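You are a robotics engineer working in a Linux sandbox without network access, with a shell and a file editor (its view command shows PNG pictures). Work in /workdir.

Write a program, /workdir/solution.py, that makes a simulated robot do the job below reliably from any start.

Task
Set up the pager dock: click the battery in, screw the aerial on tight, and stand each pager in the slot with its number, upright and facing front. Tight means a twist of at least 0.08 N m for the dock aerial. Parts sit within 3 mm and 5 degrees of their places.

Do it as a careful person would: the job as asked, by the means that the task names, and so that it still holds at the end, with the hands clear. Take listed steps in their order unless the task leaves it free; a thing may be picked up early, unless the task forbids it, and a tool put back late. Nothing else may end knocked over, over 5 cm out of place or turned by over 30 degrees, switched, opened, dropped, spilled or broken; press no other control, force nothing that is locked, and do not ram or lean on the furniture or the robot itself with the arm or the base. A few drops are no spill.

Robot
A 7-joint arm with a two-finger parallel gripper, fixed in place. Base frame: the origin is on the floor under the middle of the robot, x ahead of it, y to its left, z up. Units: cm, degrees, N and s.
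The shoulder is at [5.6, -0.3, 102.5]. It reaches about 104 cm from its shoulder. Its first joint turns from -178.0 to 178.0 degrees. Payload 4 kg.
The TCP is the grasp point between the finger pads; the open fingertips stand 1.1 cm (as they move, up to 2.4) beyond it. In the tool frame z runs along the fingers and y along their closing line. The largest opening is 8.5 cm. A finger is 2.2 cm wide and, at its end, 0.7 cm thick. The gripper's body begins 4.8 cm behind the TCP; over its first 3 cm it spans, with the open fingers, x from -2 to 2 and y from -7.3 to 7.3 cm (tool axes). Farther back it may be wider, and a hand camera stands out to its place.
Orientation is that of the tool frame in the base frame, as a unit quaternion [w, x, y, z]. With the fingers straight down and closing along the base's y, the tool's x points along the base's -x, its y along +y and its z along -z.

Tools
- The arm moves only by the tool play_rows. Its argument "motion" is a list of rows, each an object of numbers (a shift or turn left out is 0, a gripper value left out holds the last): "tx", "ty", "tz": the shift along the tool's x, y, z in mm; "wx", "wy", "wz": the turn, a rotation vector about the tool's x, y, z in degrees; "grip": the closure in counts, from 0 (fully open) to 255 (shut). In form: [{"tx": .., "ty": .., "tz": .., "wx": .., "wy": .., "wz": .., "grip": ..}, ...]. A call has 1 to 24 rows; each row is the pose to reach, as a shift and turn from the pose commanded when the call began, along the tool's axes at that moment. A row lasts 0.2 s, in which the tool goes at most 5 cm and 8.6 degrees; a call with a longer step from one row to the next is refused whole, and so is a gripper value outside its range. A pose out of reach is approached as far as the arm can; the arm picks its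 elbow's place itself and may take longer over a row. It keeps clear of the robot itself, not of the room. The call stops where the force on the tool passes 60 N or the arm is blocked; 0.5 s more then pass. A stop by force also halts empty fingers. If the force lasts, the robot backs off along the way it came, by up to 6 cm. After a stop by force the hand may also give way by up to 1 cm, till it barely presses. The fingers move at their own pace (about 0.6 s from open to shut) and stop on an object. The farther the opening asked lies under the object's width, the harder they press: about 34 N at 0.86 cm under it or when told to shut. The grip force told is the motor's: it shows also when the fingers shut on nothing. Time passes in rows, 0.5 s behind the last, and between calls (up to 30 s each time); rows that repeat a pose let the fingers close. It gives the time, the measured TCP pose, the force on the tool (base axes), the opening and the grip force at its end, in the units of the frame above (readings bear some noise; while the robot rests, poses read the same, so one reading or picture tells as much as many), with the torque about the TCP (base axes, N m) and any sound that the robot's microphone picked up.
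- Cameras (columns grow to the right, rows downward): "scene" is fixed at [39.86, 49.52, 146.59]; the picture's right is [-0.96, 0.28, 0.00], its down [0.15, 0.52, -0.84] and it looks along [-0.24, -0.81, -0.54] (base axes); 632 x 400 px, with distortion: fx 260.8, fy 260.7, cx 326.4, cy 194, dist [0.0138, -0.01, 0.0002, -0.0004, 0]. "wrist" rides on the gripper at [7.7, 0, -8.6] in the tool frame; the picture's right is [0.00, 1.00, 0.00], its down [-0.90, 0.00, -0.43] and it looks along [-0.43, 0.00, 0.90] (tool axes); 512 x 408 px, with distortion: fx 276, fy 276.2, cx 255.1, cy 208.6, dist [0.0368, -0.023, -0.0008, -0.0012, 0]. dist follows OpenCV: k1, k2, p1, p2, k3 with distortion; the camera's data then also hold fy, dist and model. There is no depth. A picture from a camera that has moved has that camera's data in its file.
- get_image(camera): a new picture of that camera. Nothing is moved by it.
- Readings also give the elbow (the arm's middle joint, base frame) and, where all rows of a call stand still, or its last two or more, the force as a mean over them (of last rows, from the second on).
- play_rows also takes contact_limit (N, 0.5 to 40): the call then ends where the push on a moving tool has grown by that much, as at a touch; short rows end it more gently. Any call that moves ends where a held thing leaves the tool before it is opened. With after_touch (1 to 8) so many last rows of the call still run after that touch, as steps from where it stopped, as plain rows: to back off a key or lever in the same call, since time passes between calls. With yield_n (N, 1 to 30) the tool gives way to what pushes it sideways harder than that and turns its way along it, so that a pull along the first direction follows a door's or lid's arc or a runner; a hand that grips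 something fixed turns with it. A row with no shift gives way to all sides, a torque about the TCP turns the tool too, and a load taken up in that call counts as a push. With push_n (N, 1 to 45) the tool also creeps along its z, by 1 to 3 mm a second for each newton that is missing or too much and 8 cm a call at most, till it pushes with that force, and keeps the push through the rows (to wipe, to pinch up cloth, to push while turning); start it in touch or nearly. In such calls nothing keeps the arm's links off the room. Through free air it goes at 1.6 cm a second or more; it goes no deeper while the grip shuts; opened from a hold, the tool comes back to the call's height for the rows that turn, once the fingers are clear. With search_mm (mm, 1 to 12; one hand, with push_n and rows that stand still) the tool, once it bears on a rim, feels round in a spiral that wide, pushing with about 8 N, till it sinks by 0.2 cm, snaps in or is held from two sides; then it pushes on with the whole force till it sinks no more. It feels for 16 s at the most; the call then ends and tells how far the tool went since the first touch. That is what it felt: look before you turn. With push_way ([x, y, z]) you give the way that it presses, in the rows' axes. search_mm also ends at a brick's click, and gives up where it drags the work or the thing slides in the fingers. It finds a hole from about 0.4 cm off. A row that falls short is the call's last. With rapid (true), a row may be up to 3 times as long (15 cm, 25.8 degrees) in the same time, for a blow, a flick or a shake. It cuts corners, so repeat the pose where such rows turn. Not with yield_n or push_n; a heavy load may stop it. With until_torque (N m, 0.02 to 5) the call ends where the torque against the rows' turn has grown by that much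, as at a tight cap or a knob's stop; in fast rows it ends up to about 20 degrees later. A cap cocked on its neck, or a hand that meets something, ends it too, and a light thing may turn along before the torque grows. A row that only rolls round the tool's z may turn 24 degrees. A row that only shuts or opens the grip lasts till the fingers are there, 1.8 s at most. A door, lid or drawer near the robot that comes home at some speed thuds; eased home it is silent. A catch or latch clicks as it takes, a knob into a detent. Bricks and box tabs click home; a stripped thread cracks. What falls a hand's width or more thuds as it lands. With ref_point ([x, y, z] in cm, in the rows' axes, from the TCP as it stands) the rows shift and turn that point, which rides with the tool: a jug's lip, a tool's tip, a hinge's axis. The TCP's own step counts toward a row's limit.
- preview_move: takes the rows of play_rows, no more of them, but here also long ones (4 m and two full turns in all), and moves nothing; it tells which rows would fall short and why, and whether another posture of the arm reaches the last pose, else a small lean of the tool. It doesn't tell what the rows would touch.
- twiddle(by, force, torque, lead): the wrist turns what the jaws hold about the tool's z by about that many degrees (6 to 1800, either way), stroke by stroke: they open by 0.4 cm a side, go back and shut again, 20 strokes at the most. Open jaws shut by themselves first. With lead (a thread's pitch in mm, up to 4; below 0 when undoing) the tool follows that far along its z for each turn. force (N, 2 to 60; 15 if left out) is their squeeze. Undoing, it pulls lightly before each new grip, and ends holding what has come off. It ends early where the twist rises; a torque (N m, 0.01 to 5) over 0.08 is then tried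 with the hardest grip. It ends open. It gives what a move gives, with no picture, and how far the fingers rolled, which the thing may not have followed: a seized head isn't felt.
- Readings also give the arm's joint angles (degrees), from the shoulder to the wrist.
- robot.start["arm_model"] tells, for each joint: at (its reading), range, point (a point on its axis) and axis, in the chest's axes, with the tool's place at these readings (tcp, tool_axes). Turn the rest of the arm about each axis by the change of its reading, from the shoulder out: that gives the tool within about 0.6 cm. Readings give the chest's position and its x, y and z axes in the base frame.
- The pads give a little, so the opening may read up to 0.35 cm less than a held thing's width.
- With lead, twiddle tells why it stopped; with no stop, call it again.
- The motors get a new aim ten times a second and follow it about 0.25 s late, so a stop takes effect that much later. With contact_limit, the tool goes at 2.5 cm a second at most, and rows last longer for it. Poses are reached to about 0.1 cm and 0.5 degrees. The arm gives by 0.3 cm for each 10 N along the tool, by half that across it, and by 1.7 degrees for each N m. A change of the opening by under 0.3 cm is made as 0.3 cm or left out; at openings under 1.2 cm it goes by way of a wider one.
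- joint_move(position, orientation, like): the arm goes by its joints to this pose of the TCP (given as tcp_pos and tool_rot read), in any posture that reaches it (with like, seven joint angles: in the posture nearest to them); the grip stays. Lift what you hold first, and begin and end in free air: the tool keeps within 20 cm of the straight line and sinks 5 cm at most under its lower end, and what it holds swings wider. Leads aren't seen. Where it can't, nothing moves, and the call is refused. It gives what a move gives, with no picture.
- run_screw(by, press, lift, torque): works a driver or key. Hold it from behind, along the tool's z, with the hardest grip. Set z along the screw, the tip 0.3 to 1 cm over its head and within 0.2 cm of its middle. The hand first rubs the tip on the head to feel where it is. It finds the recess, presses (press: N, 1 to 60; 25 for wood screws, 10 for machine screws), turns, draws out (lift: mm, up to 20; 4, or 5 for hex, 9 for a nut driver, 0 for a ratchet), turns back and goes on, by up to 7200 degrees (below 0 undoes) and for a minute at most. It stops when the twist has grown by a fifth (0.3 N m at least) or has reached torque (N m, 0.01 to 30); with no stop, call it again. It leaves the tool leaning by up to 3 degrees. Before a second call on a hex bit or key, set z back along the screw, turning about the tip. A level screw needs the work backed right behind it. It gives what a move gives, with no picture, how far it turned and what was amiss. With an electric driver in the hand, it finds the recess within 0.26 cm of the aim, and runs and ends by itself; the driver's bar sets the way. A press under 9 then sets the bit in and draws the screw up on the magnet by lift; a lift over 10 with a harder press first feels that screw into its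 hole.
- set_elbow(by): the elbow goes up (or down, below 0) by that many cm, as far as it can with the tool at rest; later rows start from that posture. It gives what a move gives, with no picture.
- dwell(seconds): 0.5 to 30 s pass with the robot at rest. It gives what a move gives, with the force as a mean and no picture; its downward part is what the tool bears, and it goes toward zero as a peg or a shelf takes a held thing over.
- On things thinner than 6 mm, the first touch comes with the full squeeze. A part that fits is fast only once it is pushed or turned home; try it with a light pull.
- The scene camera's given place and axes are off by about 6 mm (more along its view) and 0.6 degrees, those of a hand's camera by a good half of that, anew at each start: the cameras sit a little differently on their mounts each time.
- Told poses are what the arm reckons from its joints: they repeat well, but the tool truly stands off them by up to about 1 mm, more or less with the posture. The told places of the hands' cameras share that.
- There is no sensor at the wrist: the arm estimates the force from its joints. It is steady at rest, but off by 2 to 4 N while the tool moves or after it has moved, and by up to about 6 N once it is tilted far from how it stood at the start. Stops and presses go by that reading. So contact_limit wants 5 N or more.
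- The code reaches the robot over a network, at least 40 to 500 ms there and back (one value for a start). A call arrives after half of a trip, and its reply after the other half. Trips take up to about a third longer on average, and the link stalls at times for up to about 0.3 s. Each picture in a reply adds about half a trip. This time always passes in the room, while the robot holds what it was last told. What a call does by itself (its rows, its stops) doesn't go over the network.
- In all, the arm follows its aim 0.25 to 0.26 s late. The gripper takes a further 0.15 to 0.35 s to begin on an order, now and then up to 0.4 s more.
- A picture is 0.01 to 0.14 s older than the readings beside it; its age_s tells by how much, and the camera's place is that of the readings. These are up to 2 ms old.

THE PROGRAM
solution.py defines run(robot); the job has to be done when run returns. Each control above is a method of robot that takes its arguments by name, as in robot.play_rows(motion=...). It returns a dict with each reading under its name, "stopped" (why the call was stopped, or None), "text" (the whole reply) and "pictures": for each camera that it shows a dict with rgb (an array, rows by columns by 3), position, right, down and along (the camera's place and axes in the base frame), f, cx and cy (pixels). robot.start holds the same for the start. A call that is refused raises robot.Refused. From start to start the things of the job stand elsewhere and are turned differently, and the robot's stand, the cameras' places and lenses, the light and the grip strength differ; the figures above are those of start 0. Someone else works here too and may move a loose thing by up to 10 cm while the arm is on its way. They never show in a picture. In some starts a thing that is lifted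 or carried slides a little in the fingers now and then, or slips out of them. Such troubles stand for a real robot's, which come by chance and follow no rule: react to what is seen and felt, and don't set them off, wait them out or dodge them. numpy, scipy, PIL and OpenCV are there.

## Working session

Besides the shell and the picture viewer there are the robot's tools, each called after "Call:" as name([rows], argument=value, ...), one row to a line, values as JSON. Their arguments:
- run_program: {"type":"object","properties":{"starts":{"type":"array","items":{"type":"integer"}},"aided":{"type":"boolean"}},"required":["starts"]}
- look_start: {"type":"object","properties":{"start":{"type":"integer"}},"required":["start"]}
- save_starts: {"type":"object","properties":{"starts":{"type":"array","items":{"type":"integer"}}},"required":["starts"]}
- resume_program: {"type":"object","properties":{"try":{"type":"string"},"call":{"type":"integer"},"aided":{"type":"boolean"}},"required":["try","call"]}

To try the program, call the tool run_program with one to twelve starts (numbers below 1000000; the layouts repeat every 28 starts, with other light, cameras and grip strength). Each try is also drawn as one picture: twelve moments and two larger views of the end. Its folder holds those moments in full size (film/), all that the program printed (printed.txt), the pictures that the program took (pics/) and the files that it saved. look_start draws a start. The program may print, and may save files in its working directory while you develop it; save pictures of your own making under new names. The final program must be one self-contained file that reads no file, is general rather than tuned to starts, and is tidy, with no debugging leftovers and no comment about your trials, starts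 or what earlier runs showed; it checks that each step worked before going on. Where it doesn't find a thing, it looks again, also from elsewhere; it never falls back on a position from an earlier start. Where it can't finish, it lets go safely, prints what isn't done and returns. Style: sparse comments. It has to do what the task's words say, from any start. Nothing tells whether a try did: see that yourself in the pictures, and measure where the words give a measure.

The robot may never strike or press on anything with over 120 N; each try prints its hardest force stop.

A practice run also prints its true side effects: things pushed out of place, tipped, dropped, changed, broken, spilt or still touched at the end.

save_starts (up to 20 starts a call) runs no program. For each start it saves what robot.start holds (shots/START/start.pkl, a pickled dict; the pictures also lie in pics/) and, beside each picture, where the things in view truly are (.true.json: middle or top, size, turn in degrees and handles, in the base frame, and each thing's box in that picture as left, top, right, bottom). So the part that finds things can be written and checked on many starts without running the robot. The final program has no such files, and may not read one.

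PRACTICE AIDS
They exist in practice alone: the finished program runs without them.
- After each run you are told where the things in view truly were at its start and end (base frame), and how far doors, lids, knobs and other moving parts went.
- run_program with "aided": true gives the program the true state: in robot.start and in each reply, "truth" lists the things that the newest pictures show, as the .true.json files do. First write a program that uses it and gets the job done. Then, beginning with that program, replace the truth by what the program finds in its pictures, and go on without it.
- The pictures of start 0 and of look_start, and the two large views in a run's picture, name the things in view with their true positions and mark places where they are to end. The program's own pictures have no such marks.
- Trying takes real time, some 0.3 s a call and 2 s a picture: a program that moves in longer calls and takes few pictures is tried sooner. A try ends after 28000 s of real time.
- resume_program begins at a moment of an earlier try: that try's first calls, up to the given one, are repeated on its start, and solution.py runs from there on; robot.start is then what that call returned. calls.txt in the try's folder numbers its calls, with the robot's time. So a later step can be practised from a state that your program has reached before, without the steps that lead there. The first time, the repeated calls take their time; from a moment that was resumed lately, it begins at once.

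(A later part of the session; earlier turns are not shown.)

```bash
cd /workdir && ls -la . src dev runs && wc -l src/*.py && cat src/a_geom.py src/b_arm.py
```

```text
.:
total 48
drwxr-xr-x  8 agent agent 4096 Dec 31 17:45 .
drwxr-xr-x 22 root  root  4096 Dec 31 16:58 ..
drwxr-xr-x  2 agent agent 4096 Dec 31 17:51 dev
drwxr-xr-x  2 agent agent 4096 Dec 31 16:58 pics
drwxr-xr-x 11 agent agent 4096 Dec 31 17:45 runs
drwxr-xr-x 30 agent agent 4096 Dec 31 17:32 shots
-rw-r--r--  1 agent agent 9634 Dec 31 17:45 solution.py
drwxr-xr-x  2 agent agent 4096 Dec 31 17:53 src
drwxr-xr-x  3 agent agent 4096 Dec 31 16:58 start0
-rw-r--r--  1 agent agent 1046 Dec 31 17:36 tab.py

dev:
total 9420
drwxr-xr-x 2 agent agent    4096 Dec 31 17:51 .
drwxr-xr-x 8 agent agent    4096 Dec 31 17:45 ..
-rw-r--r-- 1 agent agent    2482 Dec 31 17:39 arm0.py
-rw-r--r-- 1 agent agent    2060 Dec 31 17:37 base0.py
-rw-r--r-- 1 agent agent     633 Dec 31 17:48 cal.pkl
-rw-r--r-- 1 agent agent     633 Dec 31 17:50 cal2.pkl
-rw-r--r-- 1 agent agent    1227 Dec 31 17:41 cam.py
-rw-r--r-- 1 agent agent    2084 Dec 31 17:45 collect.py
-rw-r--r-- 1 agent agent 9585154 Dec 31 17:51 faces.pkl
-rw-r--r-- 1 agent agent    2911 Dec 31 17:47 fitdock.py
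-rw-r--r-- 1 agent agent    2430 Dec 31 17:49 fitfing.py
-rw-r--r-- 1 agent agent    2721 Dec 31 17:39 kin.py
-rw-r--r-- 1 agent agent    1841 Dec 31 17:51 lib.py
-rw-r--r-- 1 agent agent     417 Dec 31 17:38 mont.py
-rw-r--r-- 1 agent agent    1545 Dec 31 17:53 t.py

runs:
total 44
drwxr-xr-x 11 agent agent 4096 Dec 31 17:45 .
drwxr-xr-x  8 agent agent 4096 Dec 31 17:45 ..
drwxr-xr-x  3 agent agent 4096 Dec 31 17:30 002_start1
drwxr-xr-x  4 agent agent 4096 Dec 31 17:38 004_start8
drwxr-xr-x  4 agent agent 4096 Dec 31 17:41 005_start8
drwxr-xr-x  4 agent agent 4096 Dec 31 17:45 006_start1
drwxr-xr-x  4 agent agent 4096 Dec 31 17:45 006_start10
drwxr-xr-x  4 agent agent 4096 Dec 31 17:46 006_start14
drwxr-xr-x  4 agent agent 4096 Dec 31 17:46 006_start15
drwxr-xr-x  4 agent agent 4096 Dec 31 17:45 006_start2
drwxr-xr-x  4 agent agent 4096 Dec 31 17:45 006_start7

src:
total 52
drwxr-xr-x 2 agent agent  4096 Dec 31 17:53 .
drwxr-xr-x 8 agent agent  4096 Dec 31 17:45 ..
-rw-r--r-- 1 agent agent  2860 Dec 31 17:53 a_geom.py
-rw-r--r-- 1 agent agent  4702 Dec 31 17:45 b_arm.py
-rw-r--r-- 1 agent agent  7841 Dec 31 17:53 c_view.py
-rw-r--r-- 1 agent agent  5759 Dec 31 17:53 d_parts.py
-rw-r--r-- 1 agent agent 12292 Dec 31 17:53 e_find.py
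  114 src/a_geom.py
   91 src/b_arm.py
  161 src/c_view.py
  112 src/d_parts.py
  243 src/e_find.py
  721 total
"""Sets up the pager dock: battery, aerial, then the eight pagers. Units: cm, degrees, N."""
import copy
import itertools

import cv2
import numpy as np
from scipy import ndimage
from scipy.optimize import linear_sum_assignment
from scipy.spatial import cKDTree
from scipy.spatial.transform import Rotation

UP = np.array([0.0, 0.0, 1.0])


class Trouble(Exception):
    """A step didn't work."""


# ---------------------------------------------------------------- poses

def pose(R=np.eye(3), p=(0, 0, 0)):
    T = np.eye(4)
    T[:3, :3], T[:3, 3] = R, p
    return T


def shift(x=0.0, y=0.0, z=0.0):
    return pose(p=(x, y, z))


def turn(x=0.0, y=0.0, z=0.0):
    return pose(Rotation.from_rotvec([x, y, z], degrees=True).as_matrix())


def nudge(v):
    """The pose of a shift (cm) and a rotation vector (degrees)."""
    return shift(*v[:3]) @ turn(*v[3:6])


def offset(A, B):
    """The shift and rotation vector that take A to B, in A's axes."""
    D = inv(A) @ B
    return np.r_[D[:3, 3], Rotation.from_matrix(D[:3, :3]).as_rotvec(degrees=True)]


def apart(A, B):
    v = offset(A, B)
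    return np.linalg.norm(v[:3]), np.linalg.norm(v[3:])


def inv(T):
    return np.linalg.inv(T)


def apply(T, X):
    return np.asarray(X, float) @ np.swapaxes(T[..., :3, :3], -1, -2) + (T[:3, 3] if T.ndim == 2 else T[..., None, :3, 3])


def raised(T, h):
    return shift(z=h) @ T


def heading(v):
    return np.degrees(np.arctan2(v[1], v[0]))


def wrap(a):
    return (a + 180) % 360 - 180


def unit(v):
    return v / np.maximum(np.linalg.norm(v, axis=-1, keepdims=True), 1e-9)


def box(x, y, z):
    """A box from its three ranges, as its pose and half sizes."""
    r = np.array([x, y, z], float)
    return shift(*r.mean(1)), np.abs(r[:, 1] - r[:, 0]) / 2


def placed(T, boxes):
    return [(T @ B, h) for B, h in boxes]


def skin(boxes, step):
    """Points on the faces of boxes."""
    out = []
    for B, h in boxes:
        g = np.stack(np.meshgrid(*[np.linspace(-a, a, int(np.ceil(2 * a / step)) + 1) for a in h]), -1).reshape(-1, 3)
        out.append(apply(B, g[(np.abs(g) > h - 1e-6).any(1)]))
    return np.concatenate(out)


def box_distance(X, boxes):
    d = np.full(X.shape[:-1], np.inf)
    for B, h in boxes:
        e = np.abs((X - B[:3, 3]) @ B[:3, :3]) - h
        d = np.minimum(d, np.sqrt((np.maximum(e, 0) ** 2).sum(-1)) + np.minimum(e.max(-1), 0))
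    return d


def hidden(eye, X, boxes):
    """Which points lie behind any of the boxes, seen from the eye."""
    out = np.zeros(len(X), bool)
    for B, h in boxes:
        o = (eye - B[:3, 3]) @ B[:3, :3]
        d = (X - eye) @ B[:3, :3]
        d = np.where(np.abs(d) < 1e-9, 1e-9, d)
        a, b = (-h - o) / d, (h - o) / d
        near, far = np.minimum(a, b).max(1), np.maximum(a, b).min(1)
        out |= (near < far) & (far > 0) & (near < 1)
    return out


# ---------------------------------------------------------------- the arm and its hand

FULL_OPEN = 8.5
HAND_DOWN = pose([[0, 1, 0], [1, 0, 0], [0, 0, -1]])  # fingers down, closing along x, camera towards +y
HAND_BODY = [box((-2, 2), (-4.3, 4.3), (-8, -4.8)), box((-3.8, 3.8), (-4.3, 4.3), (-16, -8)),
             box((3.8, 10.2), (-2.3, 2.3), (-12.6, -10)), box((6.4, 9.4), (-2.3, 2.3), (-10, -8.1)),
             box((-5.5, -3.8), (-2, 2), (-12.4, -8.3)), box((3.8, 8.2), (-4.8, 4.8), (-18, -14.5))]


def tip_reach(width):
    """How far the fingertips stand beyond the TCP."""
    return 1.1 + 0.93 * (np.sqrt(5.715 ** 2 - (width / 2 - 0.5) ** 2) - 4.31)


def finger_boxes(width):
    w, t = width / 2, tip_reach(width)
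    return [box((-1.1, 1.1), (s * w, s * (w + thick)), (t - a, t - b))
            for s in (-1, 1) for thick, a, b in ((0.75, 0.8, 0), (1.4, 4.2, 0.8))]


def knuckle_boxes(width):
    w, t = width / 2, tip_reach(width)
    return [b for s in (-1, 1) for b in (box((-2, 2), (s * max(w - 1, 0), s * (w + 3.1)), (-4.8, t - 4.2)),
                                         box((-1.7, 1.7), (s * 4.3, s * max(w + 3.1, 6.6)), (-9.5, -4.8)))]


class Kinematics:
    SWIVELS = np.array([0, 12, -12, 25, -25, 40, -40, 60, -60])

    def __init__(self, start):
        model, C = start["arm_model"], np.array(start["chest axes"]).T
        self.zero = np.array(model["at"])
        self.low, self.high = np.array(model["range"]).T
        self.points = np.array(model["point"]) @ C.T + start["chest position"]
        self.axes = unit(np.array(model["axis"]) @ C.T)
        self.tool = pose(Rotation.from_matrix(C @ np.array(model["tool_axes"]).T).as_matrix(),
                         C @ model["tcp"] + start["chest position"])
        self.shoulder = self.points[1]
        self.wrist = apply(inv(self.tool), self.points[5]) * UP

    def forward(self, q):
        """Tool poses, joint places and joint axes for rows of joint angles."""
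        q = np.atleast_2d(q)
        R, t = np.tile(np.eye(3), (len(q), 1, 1)), np.zeros((len(q), 3))
        P, A = np.empty((2, len(q), 7, 3))
        for i, a in enumerate(np.radians(q - self.zero).T):
            P[:, i], A[:, i] = R @ self.points[i] + t, R @ self.axes[i]
            K = np.cross(np.eye(3), self.axes[i])
            R = R @ (np.eye(3) + np.sin(a)[:, None, None] * K + (1 - np.cos(a))[:, None, None] * (K @ K))
            t = P[:, i] - R @ self.points[i]
        T = np.tile(np.eye(4), (len(q), 1, 1))
        T[:, :3, :3], T[:, :3, 3] = R, t
        return T @ self.tool, P, A

    def postures(self, T):
        """Elbow-up joint angles for each pose, and how awkward each is (inf: out of reach)."""
        T = np.repeat(np.reshape(T, (-1, 4, 4)), len(self.SWIVELS), 0)
        goal = T[:, :3, :3] @ self.wrist + T[:, :3, 3]
        q = np.zeros((len(T), 7))
        q[:, 0], q[:, 1], q[:, 3] = heading((goal - self.points[0]).T), 15, 90
        q[:, 2] = np.resize(self.SWIVELS, len(T))
        free = [0, 1, 3]
        for _ in range(10):
            T0, P, A = self.forward(q)
            miss = goal - P[:, 5]
            J = np.cross(A[:, free], P[:, 5:6] - P[:, free])
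            step = np.linalg.solve(J @ J.transpose(0, 2, 1) + 2 * np.eye(3), J @ miss[..., None])[..., 0]
            q[:, free] += np.clip(np.degrees(step), -25, 25)
            q[:, 3] = np.clip(q[:, 3], 5, 170)
        T0, P, A = self.forward(q)
        B = np.stack([np.cross(A[:, 5], A[:, 4]), A[:, 5], A[:, 4]], -1)
        M = B.transpose(0, 2, 1) @ T[:, :3, :3] @ T0[:, :3, :3].transpose(0, 2, 1) @ B
        q[:, 4:] = np.degrees([np.arctan2(M[:, 1, 2], M[:, 0, 2]), np.arccos(np.clip(M[:, 2, 2], -1, 1)),
                               np.arctan2(M[:, 2, 1], -M[:, 2, 0])]).T
        q = wrap(np.stack([q, q * [1, 1, 1, 1, 1, -1, 1] + [0, 0, 0, 0, 180, 0, 180]], 1))
        room = np.minimum(q - self.low, self.high - q)
        cost = (np.abs(q[..., 2]) / 60 + np.abs(q[..., 4]) / 150 + np.maximum(0, 1 - np.abs(q[..., 5]) / 22) * 2
                + (np.maximum(0, 1 - room / [20, 20, 20, 12, 30, 15, 25]) ** 2).sum(-1) * 3
                + np.maximum(0, 1 - q[..., 3] / 35) * 3)
        cost[(room.min(-1) < 3) | (np.linalg.norm(goal - P[:, 5], axis=1) > 0.2)[:, None]] = np.inf
        n = 2 * len(self.SWIVELS)
        return q.reshape(-1, n, 7), cost.reshape(-1, n)

    def links(self, q):
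        """Tool poses, and points along the middle of the arm's links."""
        T, P, _ = self.forward(q)
        flange = T[:, :3, 3] - 17 * T[:, :3, 2]
        spans = ((P[:, 1], P[:, 3], 8), (P[:, 3], P[:, 5], 8), (P[:, 5], flange, 5))
        return T, np.concatenate([np.linspace(a, b, n, axis=1) for a, b, n in spans], 1)
```

```bash
cd /workdir && cat src/c_view.py src/d_parts.py
```

```text
# ---------------------------------------------------------------- pictures and edge fitting

GREY, RED, BLUE, YELLOW = range(4)
CHANNELS = np.array([[0.3, 0.5, 0.2], [1, -1, 0], [-1, 0, 1], [0.5, 0.5, -1]], np.float32)


class View:
    """A picture with its camera's pose, and the boxes (the hand) that stand in its way."""

    def __init__(self, picture, mount=np.eye(4), blockers=(), tool=None):
        self.rgb = np.asarray(picture["rgb"])[..., :3]
        self.told = pose(np.array([picture["right"], picture["down"], picture["along"]]).T, picture["position"])
        self.cam, self.blockers, self.tool = self.told @ mount, list(blockers), tool
        self.K = np.array([[picture["f"], 0, picture["cx"]], [0, picture.get("fy", picture["f"]), picture["cy"]], [0, 0, 1]])
        self.dist = np.array(picture.get("dist", np.zeros(5)), float)
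        level = np.percentile(self.rgb[::4, ::4, 1], 75) + 5
        self.colour = cv2.GaussianBlur(self.rgb.astype(np.float32) / np.float32(level), (0, 0), 0.6)
        self.layers = self.colour @ CHANNELS.T

    @property
    def eye(self):
        return self.cam[:3, 3]

    def unblocked(self):
        twin = copy.copy(self)
        twin.blockers = []
        return twin

    def project(self, X, cam=None):
        cam = self.cam if cam is None else cam
        Y = (X - cam[:3, 3]) @ cam[:3, :3]
        x, y = np.clip(np.moveaxis(Y[..., :2] / np.maximum(Y[..., 2:], 1e-3), -1, 0), -1.6, 1.6)
        k1, k2, p1, p2, k3 = self.dist
        r = np.minimum(x * x + y * y, 2.2)
        g = 1 + r * (k1 + r * (k2 + r * k3))
        uv = np.stack([x * g + 2 * p1 * x * y + p2 * (r + 2 * x * x), y * g + p1 * (r + 2 * y * y) + 2 * p2 * x * y], -1)
        return np.where(Y[..., 2:] > 1, uv * np.diag(self.K)[:2] + self.K[:2, 2], -999.0)

    def rays(self, uv):
        xy = cv2.undistortPoints(np.reshape(uv, (-1, 1, 2)).astype(float), self.K, self.dist)[:, 0]
        return unit(np.c_[xy, np.ones(len(xy))] @ self.cam[:3, :3].T)

    def on_level(self, uv, z):
        d = self.rays(uv)
        return self.eye + d * (z - self.eye[2]) / np.minimum(d[:, 2:], -1e-3)

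    def inside(self, uv, margin=2):
        return ((uv >= margin) & (uv <= np.array(self.rgb.shape[1::-1]) - 1 - margin)).all(-1)

    def sees(self, X, others=()):
        return self.inside(self.project(X)) & ~hidden(self.eye, X, self.blockers + list(others))

    def sample(self, image, uv):
        uv = uv.astype(np.float32)
        return cv2.remap(image, uv[..., 0], uv[..., 1], cv2.INTER_LINEAR, borderMode=cv2.BORDER_REPLICATE)

    def patch(self, T, xs, ys, image=None):
        """The picture laid flat on the x-y plane of T."""
        X = np.stack([*np.meshgrid(xs, ys), np.zeros((len(ys), len(xs)))], -1)
        return self.sample(self.layers if image is None else image, self.project(apply(T, X)))


def outline(corners, channel, sign, step=0.3, inset=0.2):
    """Edge samples round a polygon; the channel is higher (sign 1) or lower (sign -1) within."""
    corners, rows = np.array(corners, float), []
    for a, b in zip(corners, np.roll(corners, -1, 0)):
        t, length = unit(b - a), np.linalg.norm(b - a)
        inward = corners.mean(0) - a
        inward = sign * unit(inward - t * (inward @ t))
        for s in np.linspace(inset, length - inset, max(2, int(length / step))):
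            rows.append(np.r_[a + s * t, t, inward, channel])
    return np.array(rows)


def rectangle(x, y, z):
    return [(x[0], y[0], z), (x[1], y[0], z), (x[1], y[1], z), (x[0], y[1], z)]


def ring(radius, z, n, phase=0.0):
    a = np.radians(phase + np.arange(n) * 360 / n)
    return np.c_[radius * np.cos(a), radius * np.sin(a), np.full(n, z)]


class Shape:
    """Printed edges (marks), and edges (rims) that show only where the solids stand out from what is behind."""

    def __init__(self, marks=None, rims=None, solids=(), sign=-1):
        self.marks, self.rims = [np.zeros((0, 10)) if e is None else e for e in (marks, rims)]
        self.edges, self.solids, self.sign = np.r_[self.marks, self.rims], list(solids), sign

    def visible(self, view, T, others):
        """The indices of the edge samples to be seen, with their pixels and normals towards the high side."""
        E = self.edges
        X = apply(T, E[:, :3])
        uv = view.project(X)
        along = unit(view.project(X + 0.05 * E[:, 3:6] @ T[:3, :3].T) - uv)
        normal = along[:, ::-1] * [1, -1]
        side = ((view.project(X + 0.05 * E[:, 6:9] @ T[:3, :3].T) - uv) * normal).sum(1)
        solids = placed(T, self.solids)
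        keep = view.inside(uv, 4) & ~hidden(view.eye, X + 0.12 * unit(view.eye - X), solids + view.blockers + list(others))
        rim = np.flatnonzero(keep & (np.arange(len(E)) >= len(self.marks)))
        if len(rim):
            beside = uv[rim] + np.array([0.4, 2, -0.4, -2])[:, None, None] * normal[rim]
            solid = hidden(view.eye, view.eye + 500 * view.rays(beside), solids + list(others)).reshape(2, 2, -1).sum(1)
            side[rim] = self.sign * np.fix((solid[0] - solid[1]) / 2)
        index = np.flatnonzero(keep & (side != 0))
        return index, uv[index], normal[index] * np.sign(side[index])[:, None]


def match_edges(view, shape, T, reach, others=()):
    """For each edge sample in view: its index, the pixel of the picture's edge, its normal and its strength."""
    index, uv, normal = shape.visible(view, T, others)
    if not len(index):
        return index, uv, normal, np.zeros(0)
    s = np.arange(-reach - 1.5, reach + 1.6, 0.5)
    rows = np.arange(len(index))
    line = uv[:, None] + s[:, None] * normal[:, None]
    profile = sum(view.sample(view.layers, line + k * (normal[:, ::-1] * [1, -1])[:, None]) for k in (-1, 0, 1)) / 3
    profile = profile[rows, :, shape.edges[index, 9].astype(int)]
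    slope, s = profile[:, 4:] - profile[:, :-4], s[2:-2]
    peak = (slope[:, 1:-1] >= slope[:, :-2]) & (slope[:, 1:-1] > slope[:, 2:])
    merit = np.sqrt(np.maximum(slope[:, 1:-1], 0)) * peak * (1 - 0.5 * (s[1:-1] / reach) ** 2)
    k = merit.argmax(1) + 1
    a, b, c = slope[rows, k - 1], slope[rows, k], slope[rows, k + 1]
    at = s[k] + 0.5 * np.clip(0.5 * (c - a) / np.maximum(2 * b - a - c, 1e-6), -1, 1)
    return index, uv + at[:, None] * normal, normal, np.where(merit.max(1) > 0, b, 0)


def fit(jobs, slack, reaches=(6, 4, 3, 2, 2)):
    """Fits parameters so that shapes meet the pictures' edges.

    A job is (view, shape, other solids, function from the parameters to the shape's and the camera's pose).
    Gives the parameters and the share of the edge samples that then agree.
    """
    slack = np.array(slack, float)
    v, share = np.zeros(len(slack)), 0.0
    for reach in reaches:
        found = []
        for view, shape, others, poses in jobs:
            T, cam = poses(v)
            index, uv, normal, strength = match_edges(view, shape, view.cam @ inv(cam) @ T, reach, others)
            found.append((view, poses, shape.edges[index, :3], uv, normal, np.clip(strength / 0.05 - 0.5, 0, 1)))
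        trust = np.concatenate([f[-1] for f in found])
        if trust.sum() < 8:
            return v, 0.0

        def misses(v):
            return np.concatenate([((view.project(apply(poses(v)[0], X), poses(v)[1]) - uv) * normal).sum(1)
                                   for view, poses, X, uv, normal, _ in found])

        r = misses(v)
        J = np.stack([(misses(v + e) - r) / 0.01 for e in 0.01 * np.eye(len(v))], 1)
        step = np.zeros(len(v))
        for scale in np.geomspace(reach, max(reach / 5, 0.45), 6):
            w = trust / (1 + ((r + J @ step) / scale) ** 2) ** 2
            step = np.linalg.solve(J.T @ (J * w[:, None]) + np.diag(slack ** -2), -J.T @ (w * r) - v / slack ** 2)
        v = v + step
        share = float(np.mean((np.abs(r + J @ step) < 1.0) * trust))
    return v, share


# ---------------------------------------------------------------- the parts' shapes

PLATE_TOP, SLEEVE_TOP, BAY_TOP = 2.2, 4.4, 2.9
SLOTS = {n + 1: (3.6 if n >= 4 else -3.6, -7.78 + 3.4 * (n % 4)) for n in range(8)}
BAY, STUD = (-3.0, 7.54), (5.5, 7.73)
DOCK_BOXES = [box((-9, 9), (-10, 10), (0, PLATE_TOP)), box((-6.2, -1), (-8.85, 3.5), (0, SLEEVE_TOP)),
              box((1, 6.2), (-8.85, 3.5), (0, SLEEVE_TOP)), box((-6.1, 0.1), (5.4, 9.7), (0, BAY_TOP)),
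              box((5.1, 5.9), (7.3, 8.1), (0, 3.4))]
PAGER_BOXES = [box((-2.25, 2.25), (-4.6, 4.6), (-0.75, 0.75))]  # y towards the top end, z out of the face
BATTERY_BOXES = [box((-2.75, 2.75), (-1.75, 1.75), (-1.1, 1.1))]  # x along the lettering
AERIAL_BOXES = [box((-1.05, 1.05), (-1.05, 1.05), (0, 2)), box((-0.5, 0.5), (-0.5, 0.5), (2, 7))]
AERIAL_LYING = shift(z=1.09) @ turn(x=-97)  # on its side, the tip towards +y
LABEL = np.array(rectangle((-1.65, 1.65), (-0.27, 3.08), 0.75))
RED_BAR = np.array(rectangle((-1.83, 1.83), (3.48, 4.16), 0.75))
DIGITS = """
....:++... ..::+++:.. ..:+++:... ...:++++.. .:++++++.. ...:+++:.. .:++++++:. ..::+++...
...:##+... ..+####+:. .:+####+.. ...+###+.. .:#####+.. ..+####+.. .:######:. ..+####+..
..:###+... .:##++##:. .:##++##.. ...+###+.. .:##+:::.. .:+#++##:. .:+++###:. .:##++##:.
..:+##+... .:##::##+. .:#+::##:. ..:####+.. .:##:::... .:##::++:. ....:+#+.. .:##::##:.
....+#+... .:#+::##:. ..::.+##:. ..:#++#+.. .:##+++:.. .:##:.::.. ....:##+.. .:##::##:.
....+#+... .:::::##:. ....+##+.. ..+#:+#+.. .:#####+.. .:##+++:.. ....+##:.. .:+####+..
....+#+... ....:+#+:. ....+##+.. ..+#:+#+.. .:++:+##:. .:#####+:. ...:+#+... ..+####+..
....+#+... ....:##:.. ....:+#+:. .:#+:+#+.. ..::.:##:. .:##++##:. ...:##:... .:##++##:.
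....+#+... ...:##+... .:::.:##:. .:#+.+#+.. .:::.:##:. .:##::##:. ...+##:... .:##::##:.
....+#+... ..:+#+.... .+#+::##:. .+##+###:. .:#+::##:. .:##::##+. ...+#+.... .:##::##:.
....+#+:.. ..+##:.... .:#+::##:. .+######+. .:##::##:. .:##::##:. ..:##+.... .:##::##:.
....+#+... .:###+++:. .:##++#+:. .::::+##:. .:##+##+:. .:+##+##:. ..:##:.... .:######:.
....+#+... .:######:. .:+####:.. .....+#+.. ..+####:.. ..+####+.. ..+##:.... ..+####+..
....:++... .:::++++:. ..::+::... .....:+:.. ...::::... ...::::... ..:+:..... ...:++:...
"""


def standardised(a):
    a = np.ravel(a) - np.mean(a)
    return a / (np.linalg.norm(a) + 1e-6)


DIGIT_INK = np.array([standardised([".:+#".index(c) for row in DIGITS.split()[n::8] for c in row]) for n in range(8)])


def rim(corners, channel=GREY, step=0.5):
    return outline(corners, channel, 0, step, inset=0.3)


def dock_shape():
    rims, solids = [], []
    for (x, y), a, b, wall, top in ([(c, 2.58, 1.06, 0.27, SLEEVE_TOP) for c in SLOTS.values()]
                                    + [(BAY, 3.12, 2.12, 0.31, BAY_TOP)]):
        z = (PLATE_TOP, top)
        for s in (-1, 1):
            solids += [box((x + s * a, x + s * (a - wall)), (y - b, y + b), z),
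                       box((x - a, x + a), (y + s * b, y + s * (b - wall)), z)]
        rims += [rim(rectangle((x - a + w, x + a - w), (y - b + w, y + b - w), h)) for w in (0, wall) for h in z]
    return Shape(outline(ring(0.77, 2.45, 6, 30) + [*STUD, 0], YELLOW, 1), np.concatenate(rims), solids)


def block_rims(half, channel, step):
    x, y, z = half
    sides = [[(-x, s, -z), (x, s, -z), (x, s, z), (-x, s, z)] for s in (-y, y)]
    rims = np.concatenate([rim(c, channel, step) for c in sides + [rectangle((-x, x), (-y, y), s) for s in (-z, z)]])
    return np.unique(np.round(rims[:, :3], 3), axis=0, return_index=True)[1], rims


def block_shape(boxes, channel, sign, rounding, marks=None):
    index, rims = block_rims(boxes[0][1] - rounding, channel, 0.3)
    return Shape(marks, rims[index], [(boxes[0][0], boxes[0][1] - rounding)], sign)


def finger_shape():
    rows = []
    for s in (-1, 1):
        y = s * (FULL_OPEN / 2 + 0.043)
        rows += [(-1.1, y, z, 0, 0, 1, -1, 0, 0, GREY) for z in np.linspace(-2.4, 0.5, 20)]
        rows += [(x, y, 1.16, 1, 0, 0, 0, 0, 1, GREY) for x in np.linspace(-0.5, 0.5, 10)]
        rows += [(0.865, y + s * k, 1.16, 0, 1, 0, 0, 0, 1, GREY) for k in np.linspace(0.2, 0.55, 6)]
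    return Shape(np.array(rows))


def aerial_shape(view, T):
    """The aerial's outline as this view sees it."""
    eye = apply(inv(T), view.eye)
    facing, rows = heading(eye), []

    def add(r, z, angle, limb):
        out = np.array([np.cos(np.radians(angle)), np.sin(np.radians(angle)), 0])
        rows.append(np.r_[r * out + z * UP, UP if limb else np.cross(UP, out), out, GREY])

    for r, z in [(1.08, z) for z in np.arange(0.2, 1.9, 0.2)] + [(0.63 - 0.034 * z, z) for z in np.arange(2.3, 6.7, 0.2)]:
        for s in (-1, 1):
            add(r, z, facing + s * np.degrees(np.arccos(min(r / np.hypot(*eye[:2]), 1))), True)
    for r, z, top in ((1.08, 0, False), (1.08, 2, True), (0.38, 6.95, True)):
        far = (eye[2] > z) == top
        for a in np.linspace(-72, 72, 13 if r > 1 else 5):
            add(r, z, facing + a + 180 * far, False)
    E = np.array(rows)
    beyond = eye + 3 * (E[:, :3] - eye)
    on_base = E[:, 2] < 2.01
    covered = np.where(on_base, hidden(eye, beyond, [(AERIAL_BOXES[1][0], AERIAL_BOXES[1][1] + [0.2, 0.2, -0.1])]),
                       hidden(eye, beyond, [(AERIAL_BOXES[0][0], AERIAL_BOXES[0][1] + 0.15)]))
    return Shape(E[~covered])


DOCK = dock_shape()
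FINGERS = finger_shape()
BATTERY = block_shape(BATTERY_BOXES, BLUE, 1, 0.02)
PAGER_FACE = Shape(np.concatenate(
    [outline(LABEL, GREY, 1, 0.2), outline(RED_BAR, RED, 1, 0.25)]
    + [outline(rectangle((s * 0.5, s * 0.93), (-4.4, -3.8), 0.75), YELLOW, 1, 0.15, 0.13) for s in (-1, 1)]),
    solids=PAGER_BOXES)
PAGER_BLOCK = block_shape(PAGER_BOXES, GREY, -1, 0.05)
```

```bash
cd /workdir && cat src/e_find.py; cat dev/lib.py; cat dev/collect.py
```

```text
# ---------------------------------------------------------------- finding things in pictures

FLAT = (1.0, 1.0, 0, 0, 0, 5)
FREE = (1.0, 1.0, 1.0, 15, 15, 10)


def refine(views, shape, T, slack=FLAT, reaches=(4, 3, 2, 2), others=(), axes=None):
    """Fits a thing's pose, moving it along the given axes (the room's, if none) about its origin."""
    A = pose(np.eye(3) if axes is None else axes[:3, :3], T[:3, 3])
    used = np.flatnonzero(slack)
    spread, rest = np.eye(6)[used], inv(A) @ T

    def moved(v):
        return A @ nudge(v @ spread) @ rest

    jobs = [(w, shape(w, T) if callable(shape) else shape, others, lambda v, w=w: (moved(v), w.cam))
            for w in views if w.inside(w.project(T[:3, 3]), -60)]
    v, share = fit(jobs, np.array(slack)[used], reaches) if jobs else (np.zeros(len(used)), 0.0)
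    return moved(v), share


def label_corners(view):
    """The corners of every white label with a red bar above it."""
    grey, found = view.layers[..., GREY], []
    bar = np.float32([[(x, 3.82) for x in np.linspace(-1.4, 1.4, 7)], [(x, 1.4) for x in (-1.3, 1.3, -1.2, 1.2, -1.1, 1.1, 1.3)]])
    for level in (0.6, 0.45, 0.8, 0.3, 1.0, 1.2, 0.2):
        for c in cv2.findContours((grey > level).astype(np.uint8), cv2.RETR_LIST, cv2.CHAIN_APPROX_SIMPLE)[0]:
            area = cv2.contourArea(c, oriented=True)
            if not 130 < -area < 40000:
                continue
            hull = cv2.convexHull(c, clockwise=True)
            quad = cv2.approxPolyDP(hull, 0.045 * cv2.arcLength(hull, True), True)[:, 0].astype(np.float32)
            if len(quad) != 4 or not 0.7 < -area / cv2.contourArea(quad) < 1.35:
                continue
            if any(np.linalg.norm(quad.mean(0) - q.mean(0)) < 4 for q in found):
                continue
            redness = []
            for k in range(4):
                H = cv2.getPerspectiveTransform(np.float32(LABEL[:, :2]), np.roll(quad, k, 0))
                c = view.sample(view.colour, cv2.perspectiveTransform(bar, H))
                red = np.median((c[..., 0] - c[..., 1]) / (c[..., 0] + 0.08), 1)
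                redness.append(red[0] - red[1])
            if max(redness) > 0.13:
                found.append(np.roll(quad, np.argmax(redness), 0))
    return found


def label_poses(view, quad):
    _, turns, shifts, _ = cv2.solvePnPGeneric(LABEL - 0.75 * UP, quad.astype(float), view.K, view.dist, flags=cv2.SOLVEPNP_IPPE)
    return [view.cam @ pose(cv2.Rodrigues(r)[0], t.ravel()) @ shift(z=-0.75) for r, t in zip(turns, shifts)]


def read_digit(view, T):
    """How well each of the digits 1 to 8 matches a pager's label."""
    ink = view.patch(T @ shift(z=0.75), np.linspace(-0.9, 0.9, 10), np.linspace(2.7, 0.1, 14))[..., GREY]
    return DIGIT_INK @ standardised(-ink)


def find_pagers(view, table=None):
    """The pose and digit match of each pager whose label shows."""
    found = []
    for quad in label_corners(view):
        T, share = None, 0.0
        if table is not None:
            X = view.on_level(quad, table + 1.5)
            if np.abs(np.linalg.norm(X - np.roll(X, 1, 0), axis=1) - 3.2).max() < 0.7:
                up = X[2] + X[3] - X[0] - X[1] + np.cross(UP, X[1] + X[2] - X[0] - X[3])
                T, share = refine([view], PAGER_FACE, shift(*X.mean(0)) @ turn(z=heading(up) - 90) @ shift(*-LABEL.mean(0)))
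        if share < 0.75:
            for start in label_poses(view, quad):
                loose, agree = refine([view], PAGER_FACE, start, (3, 3, 3, 20, 20, 20), (4, 3, 3, 2, 2))
                if agree > share + 0.15 * (T is not None and table is not None):
                    T, share = loose, agree
        if share > 0.55 and view.sees(apply(T, LABEL * [0.6, 1, 1])).all():
            digits = read_digit(view, T)
            if digits.max() > 0.65:
                found.append((T, digits))
    return found


def find_dock(view, table):
    """The dock's pose by its plan view, or None."""
    res, size = 0.5, 180
    plan = np.ones((46, 42, 2), np.float32) * np.float32([0.85, 0.9])
    x, y = np.meshgrid((np.arange(42) - 20.5) * res, (np.arange(46) - 22.5) * res)
    plan[(np.abs(x) < 9) & (np.abs(y) < 10)] = (1, 0)
    for cx, cy, a, b, shade in [(*c, 2.7, 1.3, 0.4) for c in SLOTS.values()] + [(*BAY, 3.2, 2.2, 0.5), (*BAY, 2.6, 1.6, 0.9)]:
        plan[(np.abs(x - cx) < a) & (np.abs(y - cy) < b), 0] = shade
    plan[np.hypot(x - STUD[0], y - STUD[1]) < 0.8] = (0.6, 1.5)
    centre = view.on_level(view.K[:2, 2] * [1, 0.8], table + 3)[0]
    axis = (np.arange(size) - (size - 1) / 2) * res
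    layers = np.dstack([view.layers[..., GREY], 4 * view.layers[..., YELLOW]]).clip(-1, 1.3)
    guesses = []
    for yaw in range(0, 360, 5):
        T = shift(*centre) @ turn(z=yaw)
        match = cv2.matchTemplate(view.patch(T, axis, axis, layers), plan, cv2.TM_CCOEFF_NORMED)
        _, score, _, (i, j) = cv2.minMaxLoc(match)
        guesses.append((score, T @ shift(axis[i] + 20.5 * res, axis[j] + 22.5 * res, -3)))
    score, T = max(guesses, key=lambda g: g[0])
    if score < 0.45:
        return None
    T, share = max((refine([view], DOCK, T @ shift(y=dy), (2, 2, 2, 0, 0, 5), (7, 5, 4, 3, 2, 2)) for dy in (0, -1.2, 1.2)),
                   key=lambda f: f[1])
    return T if share > 0.5 and view.sees(apply(T, [(*STUD, 3), (*BAY, 3), (0, -4, 4)])).all() else None


def calibrate(views, dock, mount):
    """The hand camera's true mounting and the dock's pose, from the dock's and the open fingers' edges."""
    def camera(w, v):
        return w.told @ mount @ nudge(v[:6])

    def dock_at(v):
        return dock @ shift(*v[6:9]) @ turn(z=v[9])

    jobs = [(w, DOCK, (), lambda v, w=w: (dock_at(v), camera(w, v))) for w in views]
    jobs += [(w.unblocked(), FINGERS, (), lambda v, w=w: (w.tool, camera(w, v))) for w in views]
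    v, share = fit(jobs, [0.4] * 6 + [1, 1, 1, 2], (7, 5, 4, 3, 2, 2, 2))
    return mount @ nudge(v[:6]), dock_at(v), share


def blobs(mask, least):
    n, labels, stats, _ = cv2.connectedComponentsWithStats(mask.astype(np.uint8))
    return [np.argwhere(labels == k)[:, ::-1].astype(float) for k in range(1, n) if stats[k, cv2.CC_STAT_AREA] >= least]


def covered(view, boxes, grow=2):
    """The pixels that these boxes cover."""
    mask = np.zeros(view.rgb.shape[:2], np.uint8)
    for B, h in boxes:
        uv = view.project(apply(B, np.array(list(itertools.product((-1, 1), repeat=3))) * h))
        if (uv > -999).all():
            cv2.fillConvexPoly(mask, cv2.convexHull(np.round(uv).astype(np.int32)), 1)
    return cv2.dilate(mask, np.ones((2 * grow + 1,) * 2, np.uint8)) > 0


def seen_size(view, pixels, z):
    """The middle of a blob at height z, and its area across the line of sight."""
    X = view.on_level(pixels.mean(0), z)[0]
    depth = (X - view.eye) @ view.cam[:3, 2]
    return X, len(pixels) * (depth / view.K[0, 0]) ** 2 * depth / np.linalg.norm(X - view.eye)


def distinct(guesses, gap):
    kept = []
    for T in guesses:
        if not any(d < gap and a < 30 for d, a in (apart(T, K) for K in kept)):
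            kept.append(T)
    return kept


def lettering(views, T):
    """Above 0 where the battery's large lettering lies on its +z face the right way round, below 0 if turned about."""
    contrast = []
    for w in views:
        if unit(w.eye - T[:3, 3]) @ T[:3, 2] > 0.4 and w.sees(apply(T, rectangle((-2, 2), (-1, 1), 1.1))).all():
            c = w.patch(T @ shift(z=1.1), np.linspace(-2, 2, 25), np.array([0.5, 0.3, -0.3, -0.5]), w.colour)
            pale = (c[..., 0] / (c[..., 2] + 0.02)).mean(1)
            contrast.append(pale[:2].mean() - pale[2:].mean())
    return np.median(contrast) if contrast else 0.0


def find_battery(views, table, others):
    """The battery's pose as it lies on the table, or None."""
    spots = []
    for w in views:
        c = w.colour
        mask = (c[..., 2] - c[..., 0] > 0.3 * c[..., 2] + 0.03) & ~covered(w, w.blockers)
        for pixels in blobs(cv2.morphologyEx(mask.astype(np.uint8), cv2.MORPH_CLOSE, np.ones((7, 7))), 120):
            X, area = seen_size(w, pixels, table + 1.3)
            if 9 < area < 34:
                spots.append((w, shift(X[0], X[1], table)))
    best = (None, 0.6)
    for spot in distinct([T for _, T in spots], 1.5):
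        first = next(w for w, T in spots if T is spot)
        for rest in (shift(z=1.1), shift(z=1.75) @ turn(x=90), shift(z=2.75) @ turn(y=90)):
            T, share = max((refine([first], BATTERY, spot @ turn(z=a) @ rest, (1, 1, 0, 0, 0, 20), (8, 6, 4, 2), others)
                            for a in range(0, 180, 30)), key=lambda f: f[1])
            if share > 0.5:
                best = max(best, refine(views, BATTERY, T, others=others), key=lambda f: f[1])
            if share > 0.8:
                break
    if best[0] is None:
        return None
    return max((best[0] @ turn(*v) for v in ((0, 0, 0), (0, 0, 180), (180, 0, 0), (0, 180, 0))), key=lambda T: lettering(views, T))


def find_aerial(views, table, others):
    """The aerial's pose as it stands or lies on the table, or None."""
    guesses = []
    for w in views:
        grey = w.layers[..., GREY]
        mask = (grey < 0.55 * cv2.morphologyEx(grey, cv2.MORPH_CLOSE, np.ones((61, 61)))) & ~covered(w, w.blockers + others, 3)
        for pixels in blobs(mask, 80):
            X, area = seen_size(w, pixels, table + 1.5)
            if not 2.5 < area < 16:
                continue
            inner = np.zeros(mask.shape, np.uint8)
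            inner[pixels[:, 1].astype(int), pixels[:, 0].astype(int)] = 1
            _, depth, _, thickest = cv2.minMaxLoc(cv2.distanceTransform(inner, cv2.DIST_L2, 5))
            base = w.on_level(np.array(thickest, float), table + 1.05)[0]
            if not 0.6 < depth * ((base - w.eye) @ w.cam[:3, 2]) / w.K[0, 0] < 1.6:
                continue
            tip = w.on_level(pixels[np.linalg.norm(pixels - thickest, axis=1).argmax()], table + 0.5)[0]
            spot = shift(base[0], base[1], table)
            guesses.append((w, spot))
            if 4.5 < np.linalg.norm(tip - base) < 7.5:
                guesses.append((w, spot @ turn(z=heading(tip - base) - 90) @ shift(y=-1.1) @ AERIAL_LYING))
    rough = [refine([w], aerial_shape, T, (1, 1, 0, 0, 0, 8 * (T[2, 2] < 0.5)), (5, 3, 2), others) for w, T in guesses]
    best = (None, 0.6)
    for T in distinct([T for T, share in sorted(rough, key=lambda f: -f[1]) if share > 0.55], 1)[:6]:
        best = max(best, refine(views, aerial_shape, T, (1, 1, 0, 0, 0, 5 * (T[2, 2] < 0.5)), others=others), key=lambda f: f[1])
    return best[0]


def standing_points(a, b, table, known):
    """Points above the table that two views, a sideways step apart, agree on."""
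    K, size = a.K, a.rgb.shape[1::-1]
    right = unit(b.eye - a.eye)
    down = unit(np.cross(a.cam[:3, 2], right))
    R = np.c_[right, down, np.cross(right, down)]
    flat, free = [], []
    for w in (a, b):
        maps = cv2.initUndistortRectifyMap(K, w.dist, R.T @ w.cam[:3, :3], K, size, cv2.CV_32FC1)
        flat.append(np.pad(cv2.remap(np.uint8(np.clip(w.colour * 170, 0, 255)), *maps, cv2.INTER_LINEAR), ((0, 0), (128, 0), (0, 0))))
        free.append(cv2.remap(np.uint8(~covered(w, w.blockers + known, 5)), *maps, cv2.INTER_NEAREST) > 0)
    matcher = cv2.StereoSGBM_create(0, 128, 7, P1=600, P2=4000, disp12MaxDiff=1, uniquenessRatio=15, speckleWindowSize=120, speckleRange=1)
    shifts = matcher.compute(*flat)[:, 128:] / 16
    left, right = [f[:, 128:].astype(np.float32).mean(2) for f in flat]
    v, u = np.mgrid[:size[1], :size[0]].astype(np.float32)
    there = np.float32(u - shifts)
    other = cv2.remap(right, there, v, cv2.INTER_LINEAR)

    def spread(p, q):
        return cv2.blur(p * q, (9, 9)) - cv2.blur(p, (9, 9)) * cv2.blur(q, (9, 9))

    agree = spread(left, other) / np.sqrt(np.maximum(spread(left, left) * spread(other, other), 1))
    good = ((shifts > 5) & (agree > 0.9) & (np.abs(cv2.Sobel(left, cv2.CV_32F, 1, 0)) > 25) & free[0] & (there > 6)
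            & (u < size[0] - 6) & (cv2.remap(np.uint8(free[1]), there, v, cv2.INTER_NEAREST) > 0))
    depth = K[0, 0] * np.linalg.norm(b.eye - a.eye) / shifts[good]
    X = a.eye + (np.c_[u[good], v[good], np.ones(len(depth))] @ inv(K).T * depth[:, None]) @ R.T
    return X[(X[:, 2] > table + 2) & (depth < 70)]


import pickle,glob,sys,time
from PIL import Image
for f in sorted(glob.glob('/workdir/src/[a-z]_*.py')): exec(compile(open(f).read(),f,'exec'))
def reading_pose(l):
    q=l['tool_rot']; return pose(Rotation.from_quat(q[1:]+q[:1]).as_matrix(),l['tcp_pos'])
NOM=pose(Rotation.from_matrix([[0,-.9033,-.429],[1,0,0],[0,-.429,.9033]]).as_matrix(),(7.7,0,-8.7))
def load(run):
    d=pickle.load(open(f'/workdir/runs/{run}/shots.pkl','rb'))
    st,S=d if isinstance(d,tuple) else (None,d[7:17])
    V=[];tr={}
    for tag,cam,r,l in S:
        if cam!='wrist': continue
        T=View(r['pictures'][cam]).told@inv(NOM); w=l['width']
        v=View(r['pictures'][cam],blockers=placed(T,[(B,h+.25) for B,h in finger_boxes(w)+knuckle_boxes(w)+HAND_BODY[:1]])); v.tool=T; v.tag=tag; v.width=w; V.append(v)
        for t in r.get('truth',[]): tr[t['name']]=t
    return st,V,tr
def draw(view,items,sc=2,gam=.7):
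    im=cv2.resize((255*(view.rgb/255.)**gam).astype(np.uint8),None,fx=sc,fy=sc,interpolation=cv2.INTER_CUBIC)
    for uv,col in items:
        for p in uv: cv2.circle(im,tuple(np.round(((p+.5)*sc-.5)*4).astype(int)),3,col,-1,cv2.LINE_AA,2)
    return im
def save(ims,name='/tmp/a.png',cols=2):
    h=max(i.shape[0] for i in ims);w=max(i.shape[1] for i in ims)
    M=np.zeros((h*((len(ims)+cols-1)//cols),w*cols,3),np.uint8)
    for k,i in enumerate(ims): M[(k//cols)*h:(k//cols)*h+i.shape[0],(k%cols)*w:(k%cols)*w+i.shape[1]]=i
    Image.fromarray(M).save(name)
RUNS=['005_start8','006_start1','006_start2','006_start7','006_start14','006_start15']
NUM=dict(one=1,two=2,three=3,four=4,five=5,six=6,seven=7,eight=8)
def calibrated():
    cal=pickle.load(open('/workdir/dev/cal2.pkl','rb'))
    for k,run in enumerate(RUNS):
        st,V,tr=load(run)
        for w in V: w.cam=w.told@nudge(cal[k][4:])
        yield run,st,V,tr,90.9+cal[k][2]
import pickle
class A:
    def __init__(s,robot):
        s.r=robot; s.last=robot.start; s.shots=[]; s.k=Kinematics(robot.start)
    @property
    def q(s): return np.array(s.last['joint angles'])
    @property
    def T(s):
        q=s.last['tool_rot']; return pose(Rotation.from_quat(q[1:]+q[:1]).as_matrix(),s.last['tcp_pos'])
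    def jm(s,T,zmin=113):
        q,c=s.k.postures(T); q,c=q[0],c[0]
        c=c+np.abs(q-s.q).max(1)/100
        for i in np.argsort(c):
            if not np.isfinite(c[i]): break
            path=s.k.forward(np.linspace(s.q,q[i],30))[0]
            if path[:,2,3].min()<min(zmin,T[2,3]-1,s.T[2,3]-1): continue
            r=Rotation.from_matrix(T[:3,:3]).as_quat()
            try: s.last=s.r.joint_move(position=T[:3,3].tolist(),orientation=[r[3],r[0],r[1],r[2]],like=q[i].tolist())
            except s.r.Refused as e: print('refused',e); continue
            print('t',s.last['t'],'want',np.round(q[i]),'got',np.round(s.q),np.round(offset(T,s.T),2),s.last['stopped'])
            return True
        print('no way',T[:3,3]); return False
    def pic(s,cam='wrist',tag=''):
        r=s.r.get_image(camera=cam); s.shots.append((tag,cam,r,s.last)); return r
    def save(s): pickle.dump((s.r.start,s.shots),open('shots.pkl','wb'))
def truth(r,name):
    for t in r.get('truth',[]):
        if t['name']==name: return t
def run(robot):
    a=A(robot)
    p=a.T[:3,3]; az=heading(p-a.k.shoulder)
    a.jm(shift(*(a.k.shoulder*[1,1,0]))@turn(z=az-90)@shift(0,40,127)@turn(x=35)@HAND_DOWN)
    r=a.pic(tag='first')
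    d=truth(r,'pager dock') or truth(robot.start,'pager dock')
    D=shift(d['centre'][0],d['centre'][1],90.9)@turn(z=d['yaw'])
    def cam_at(c,yaw=0,tilt=0):
        if a.jm(D@shift(*c)@turn(z=yaw)@turn(x=tilt+25.5)@HAND_DOWN@shift(-7.7,0,8.7)): a.pic(tag=str((c,yaw,tilt)))
    cam_at((0,-5,33),0,0)
    cam_at((-3,0,32),-75,0)
    cam_at((3,0,32),75,0)
    cam_at((16,-6,36),0,5)
    cam_at((12,-22,34),0,5)
    cam_at((0,-24,26),0,35)
    cam_at((-6,-22,34),0,5)
    cam_at((-24,-20,36),0,10)
    cam_at((-20,-8,40),0,10)
    a.save()
```

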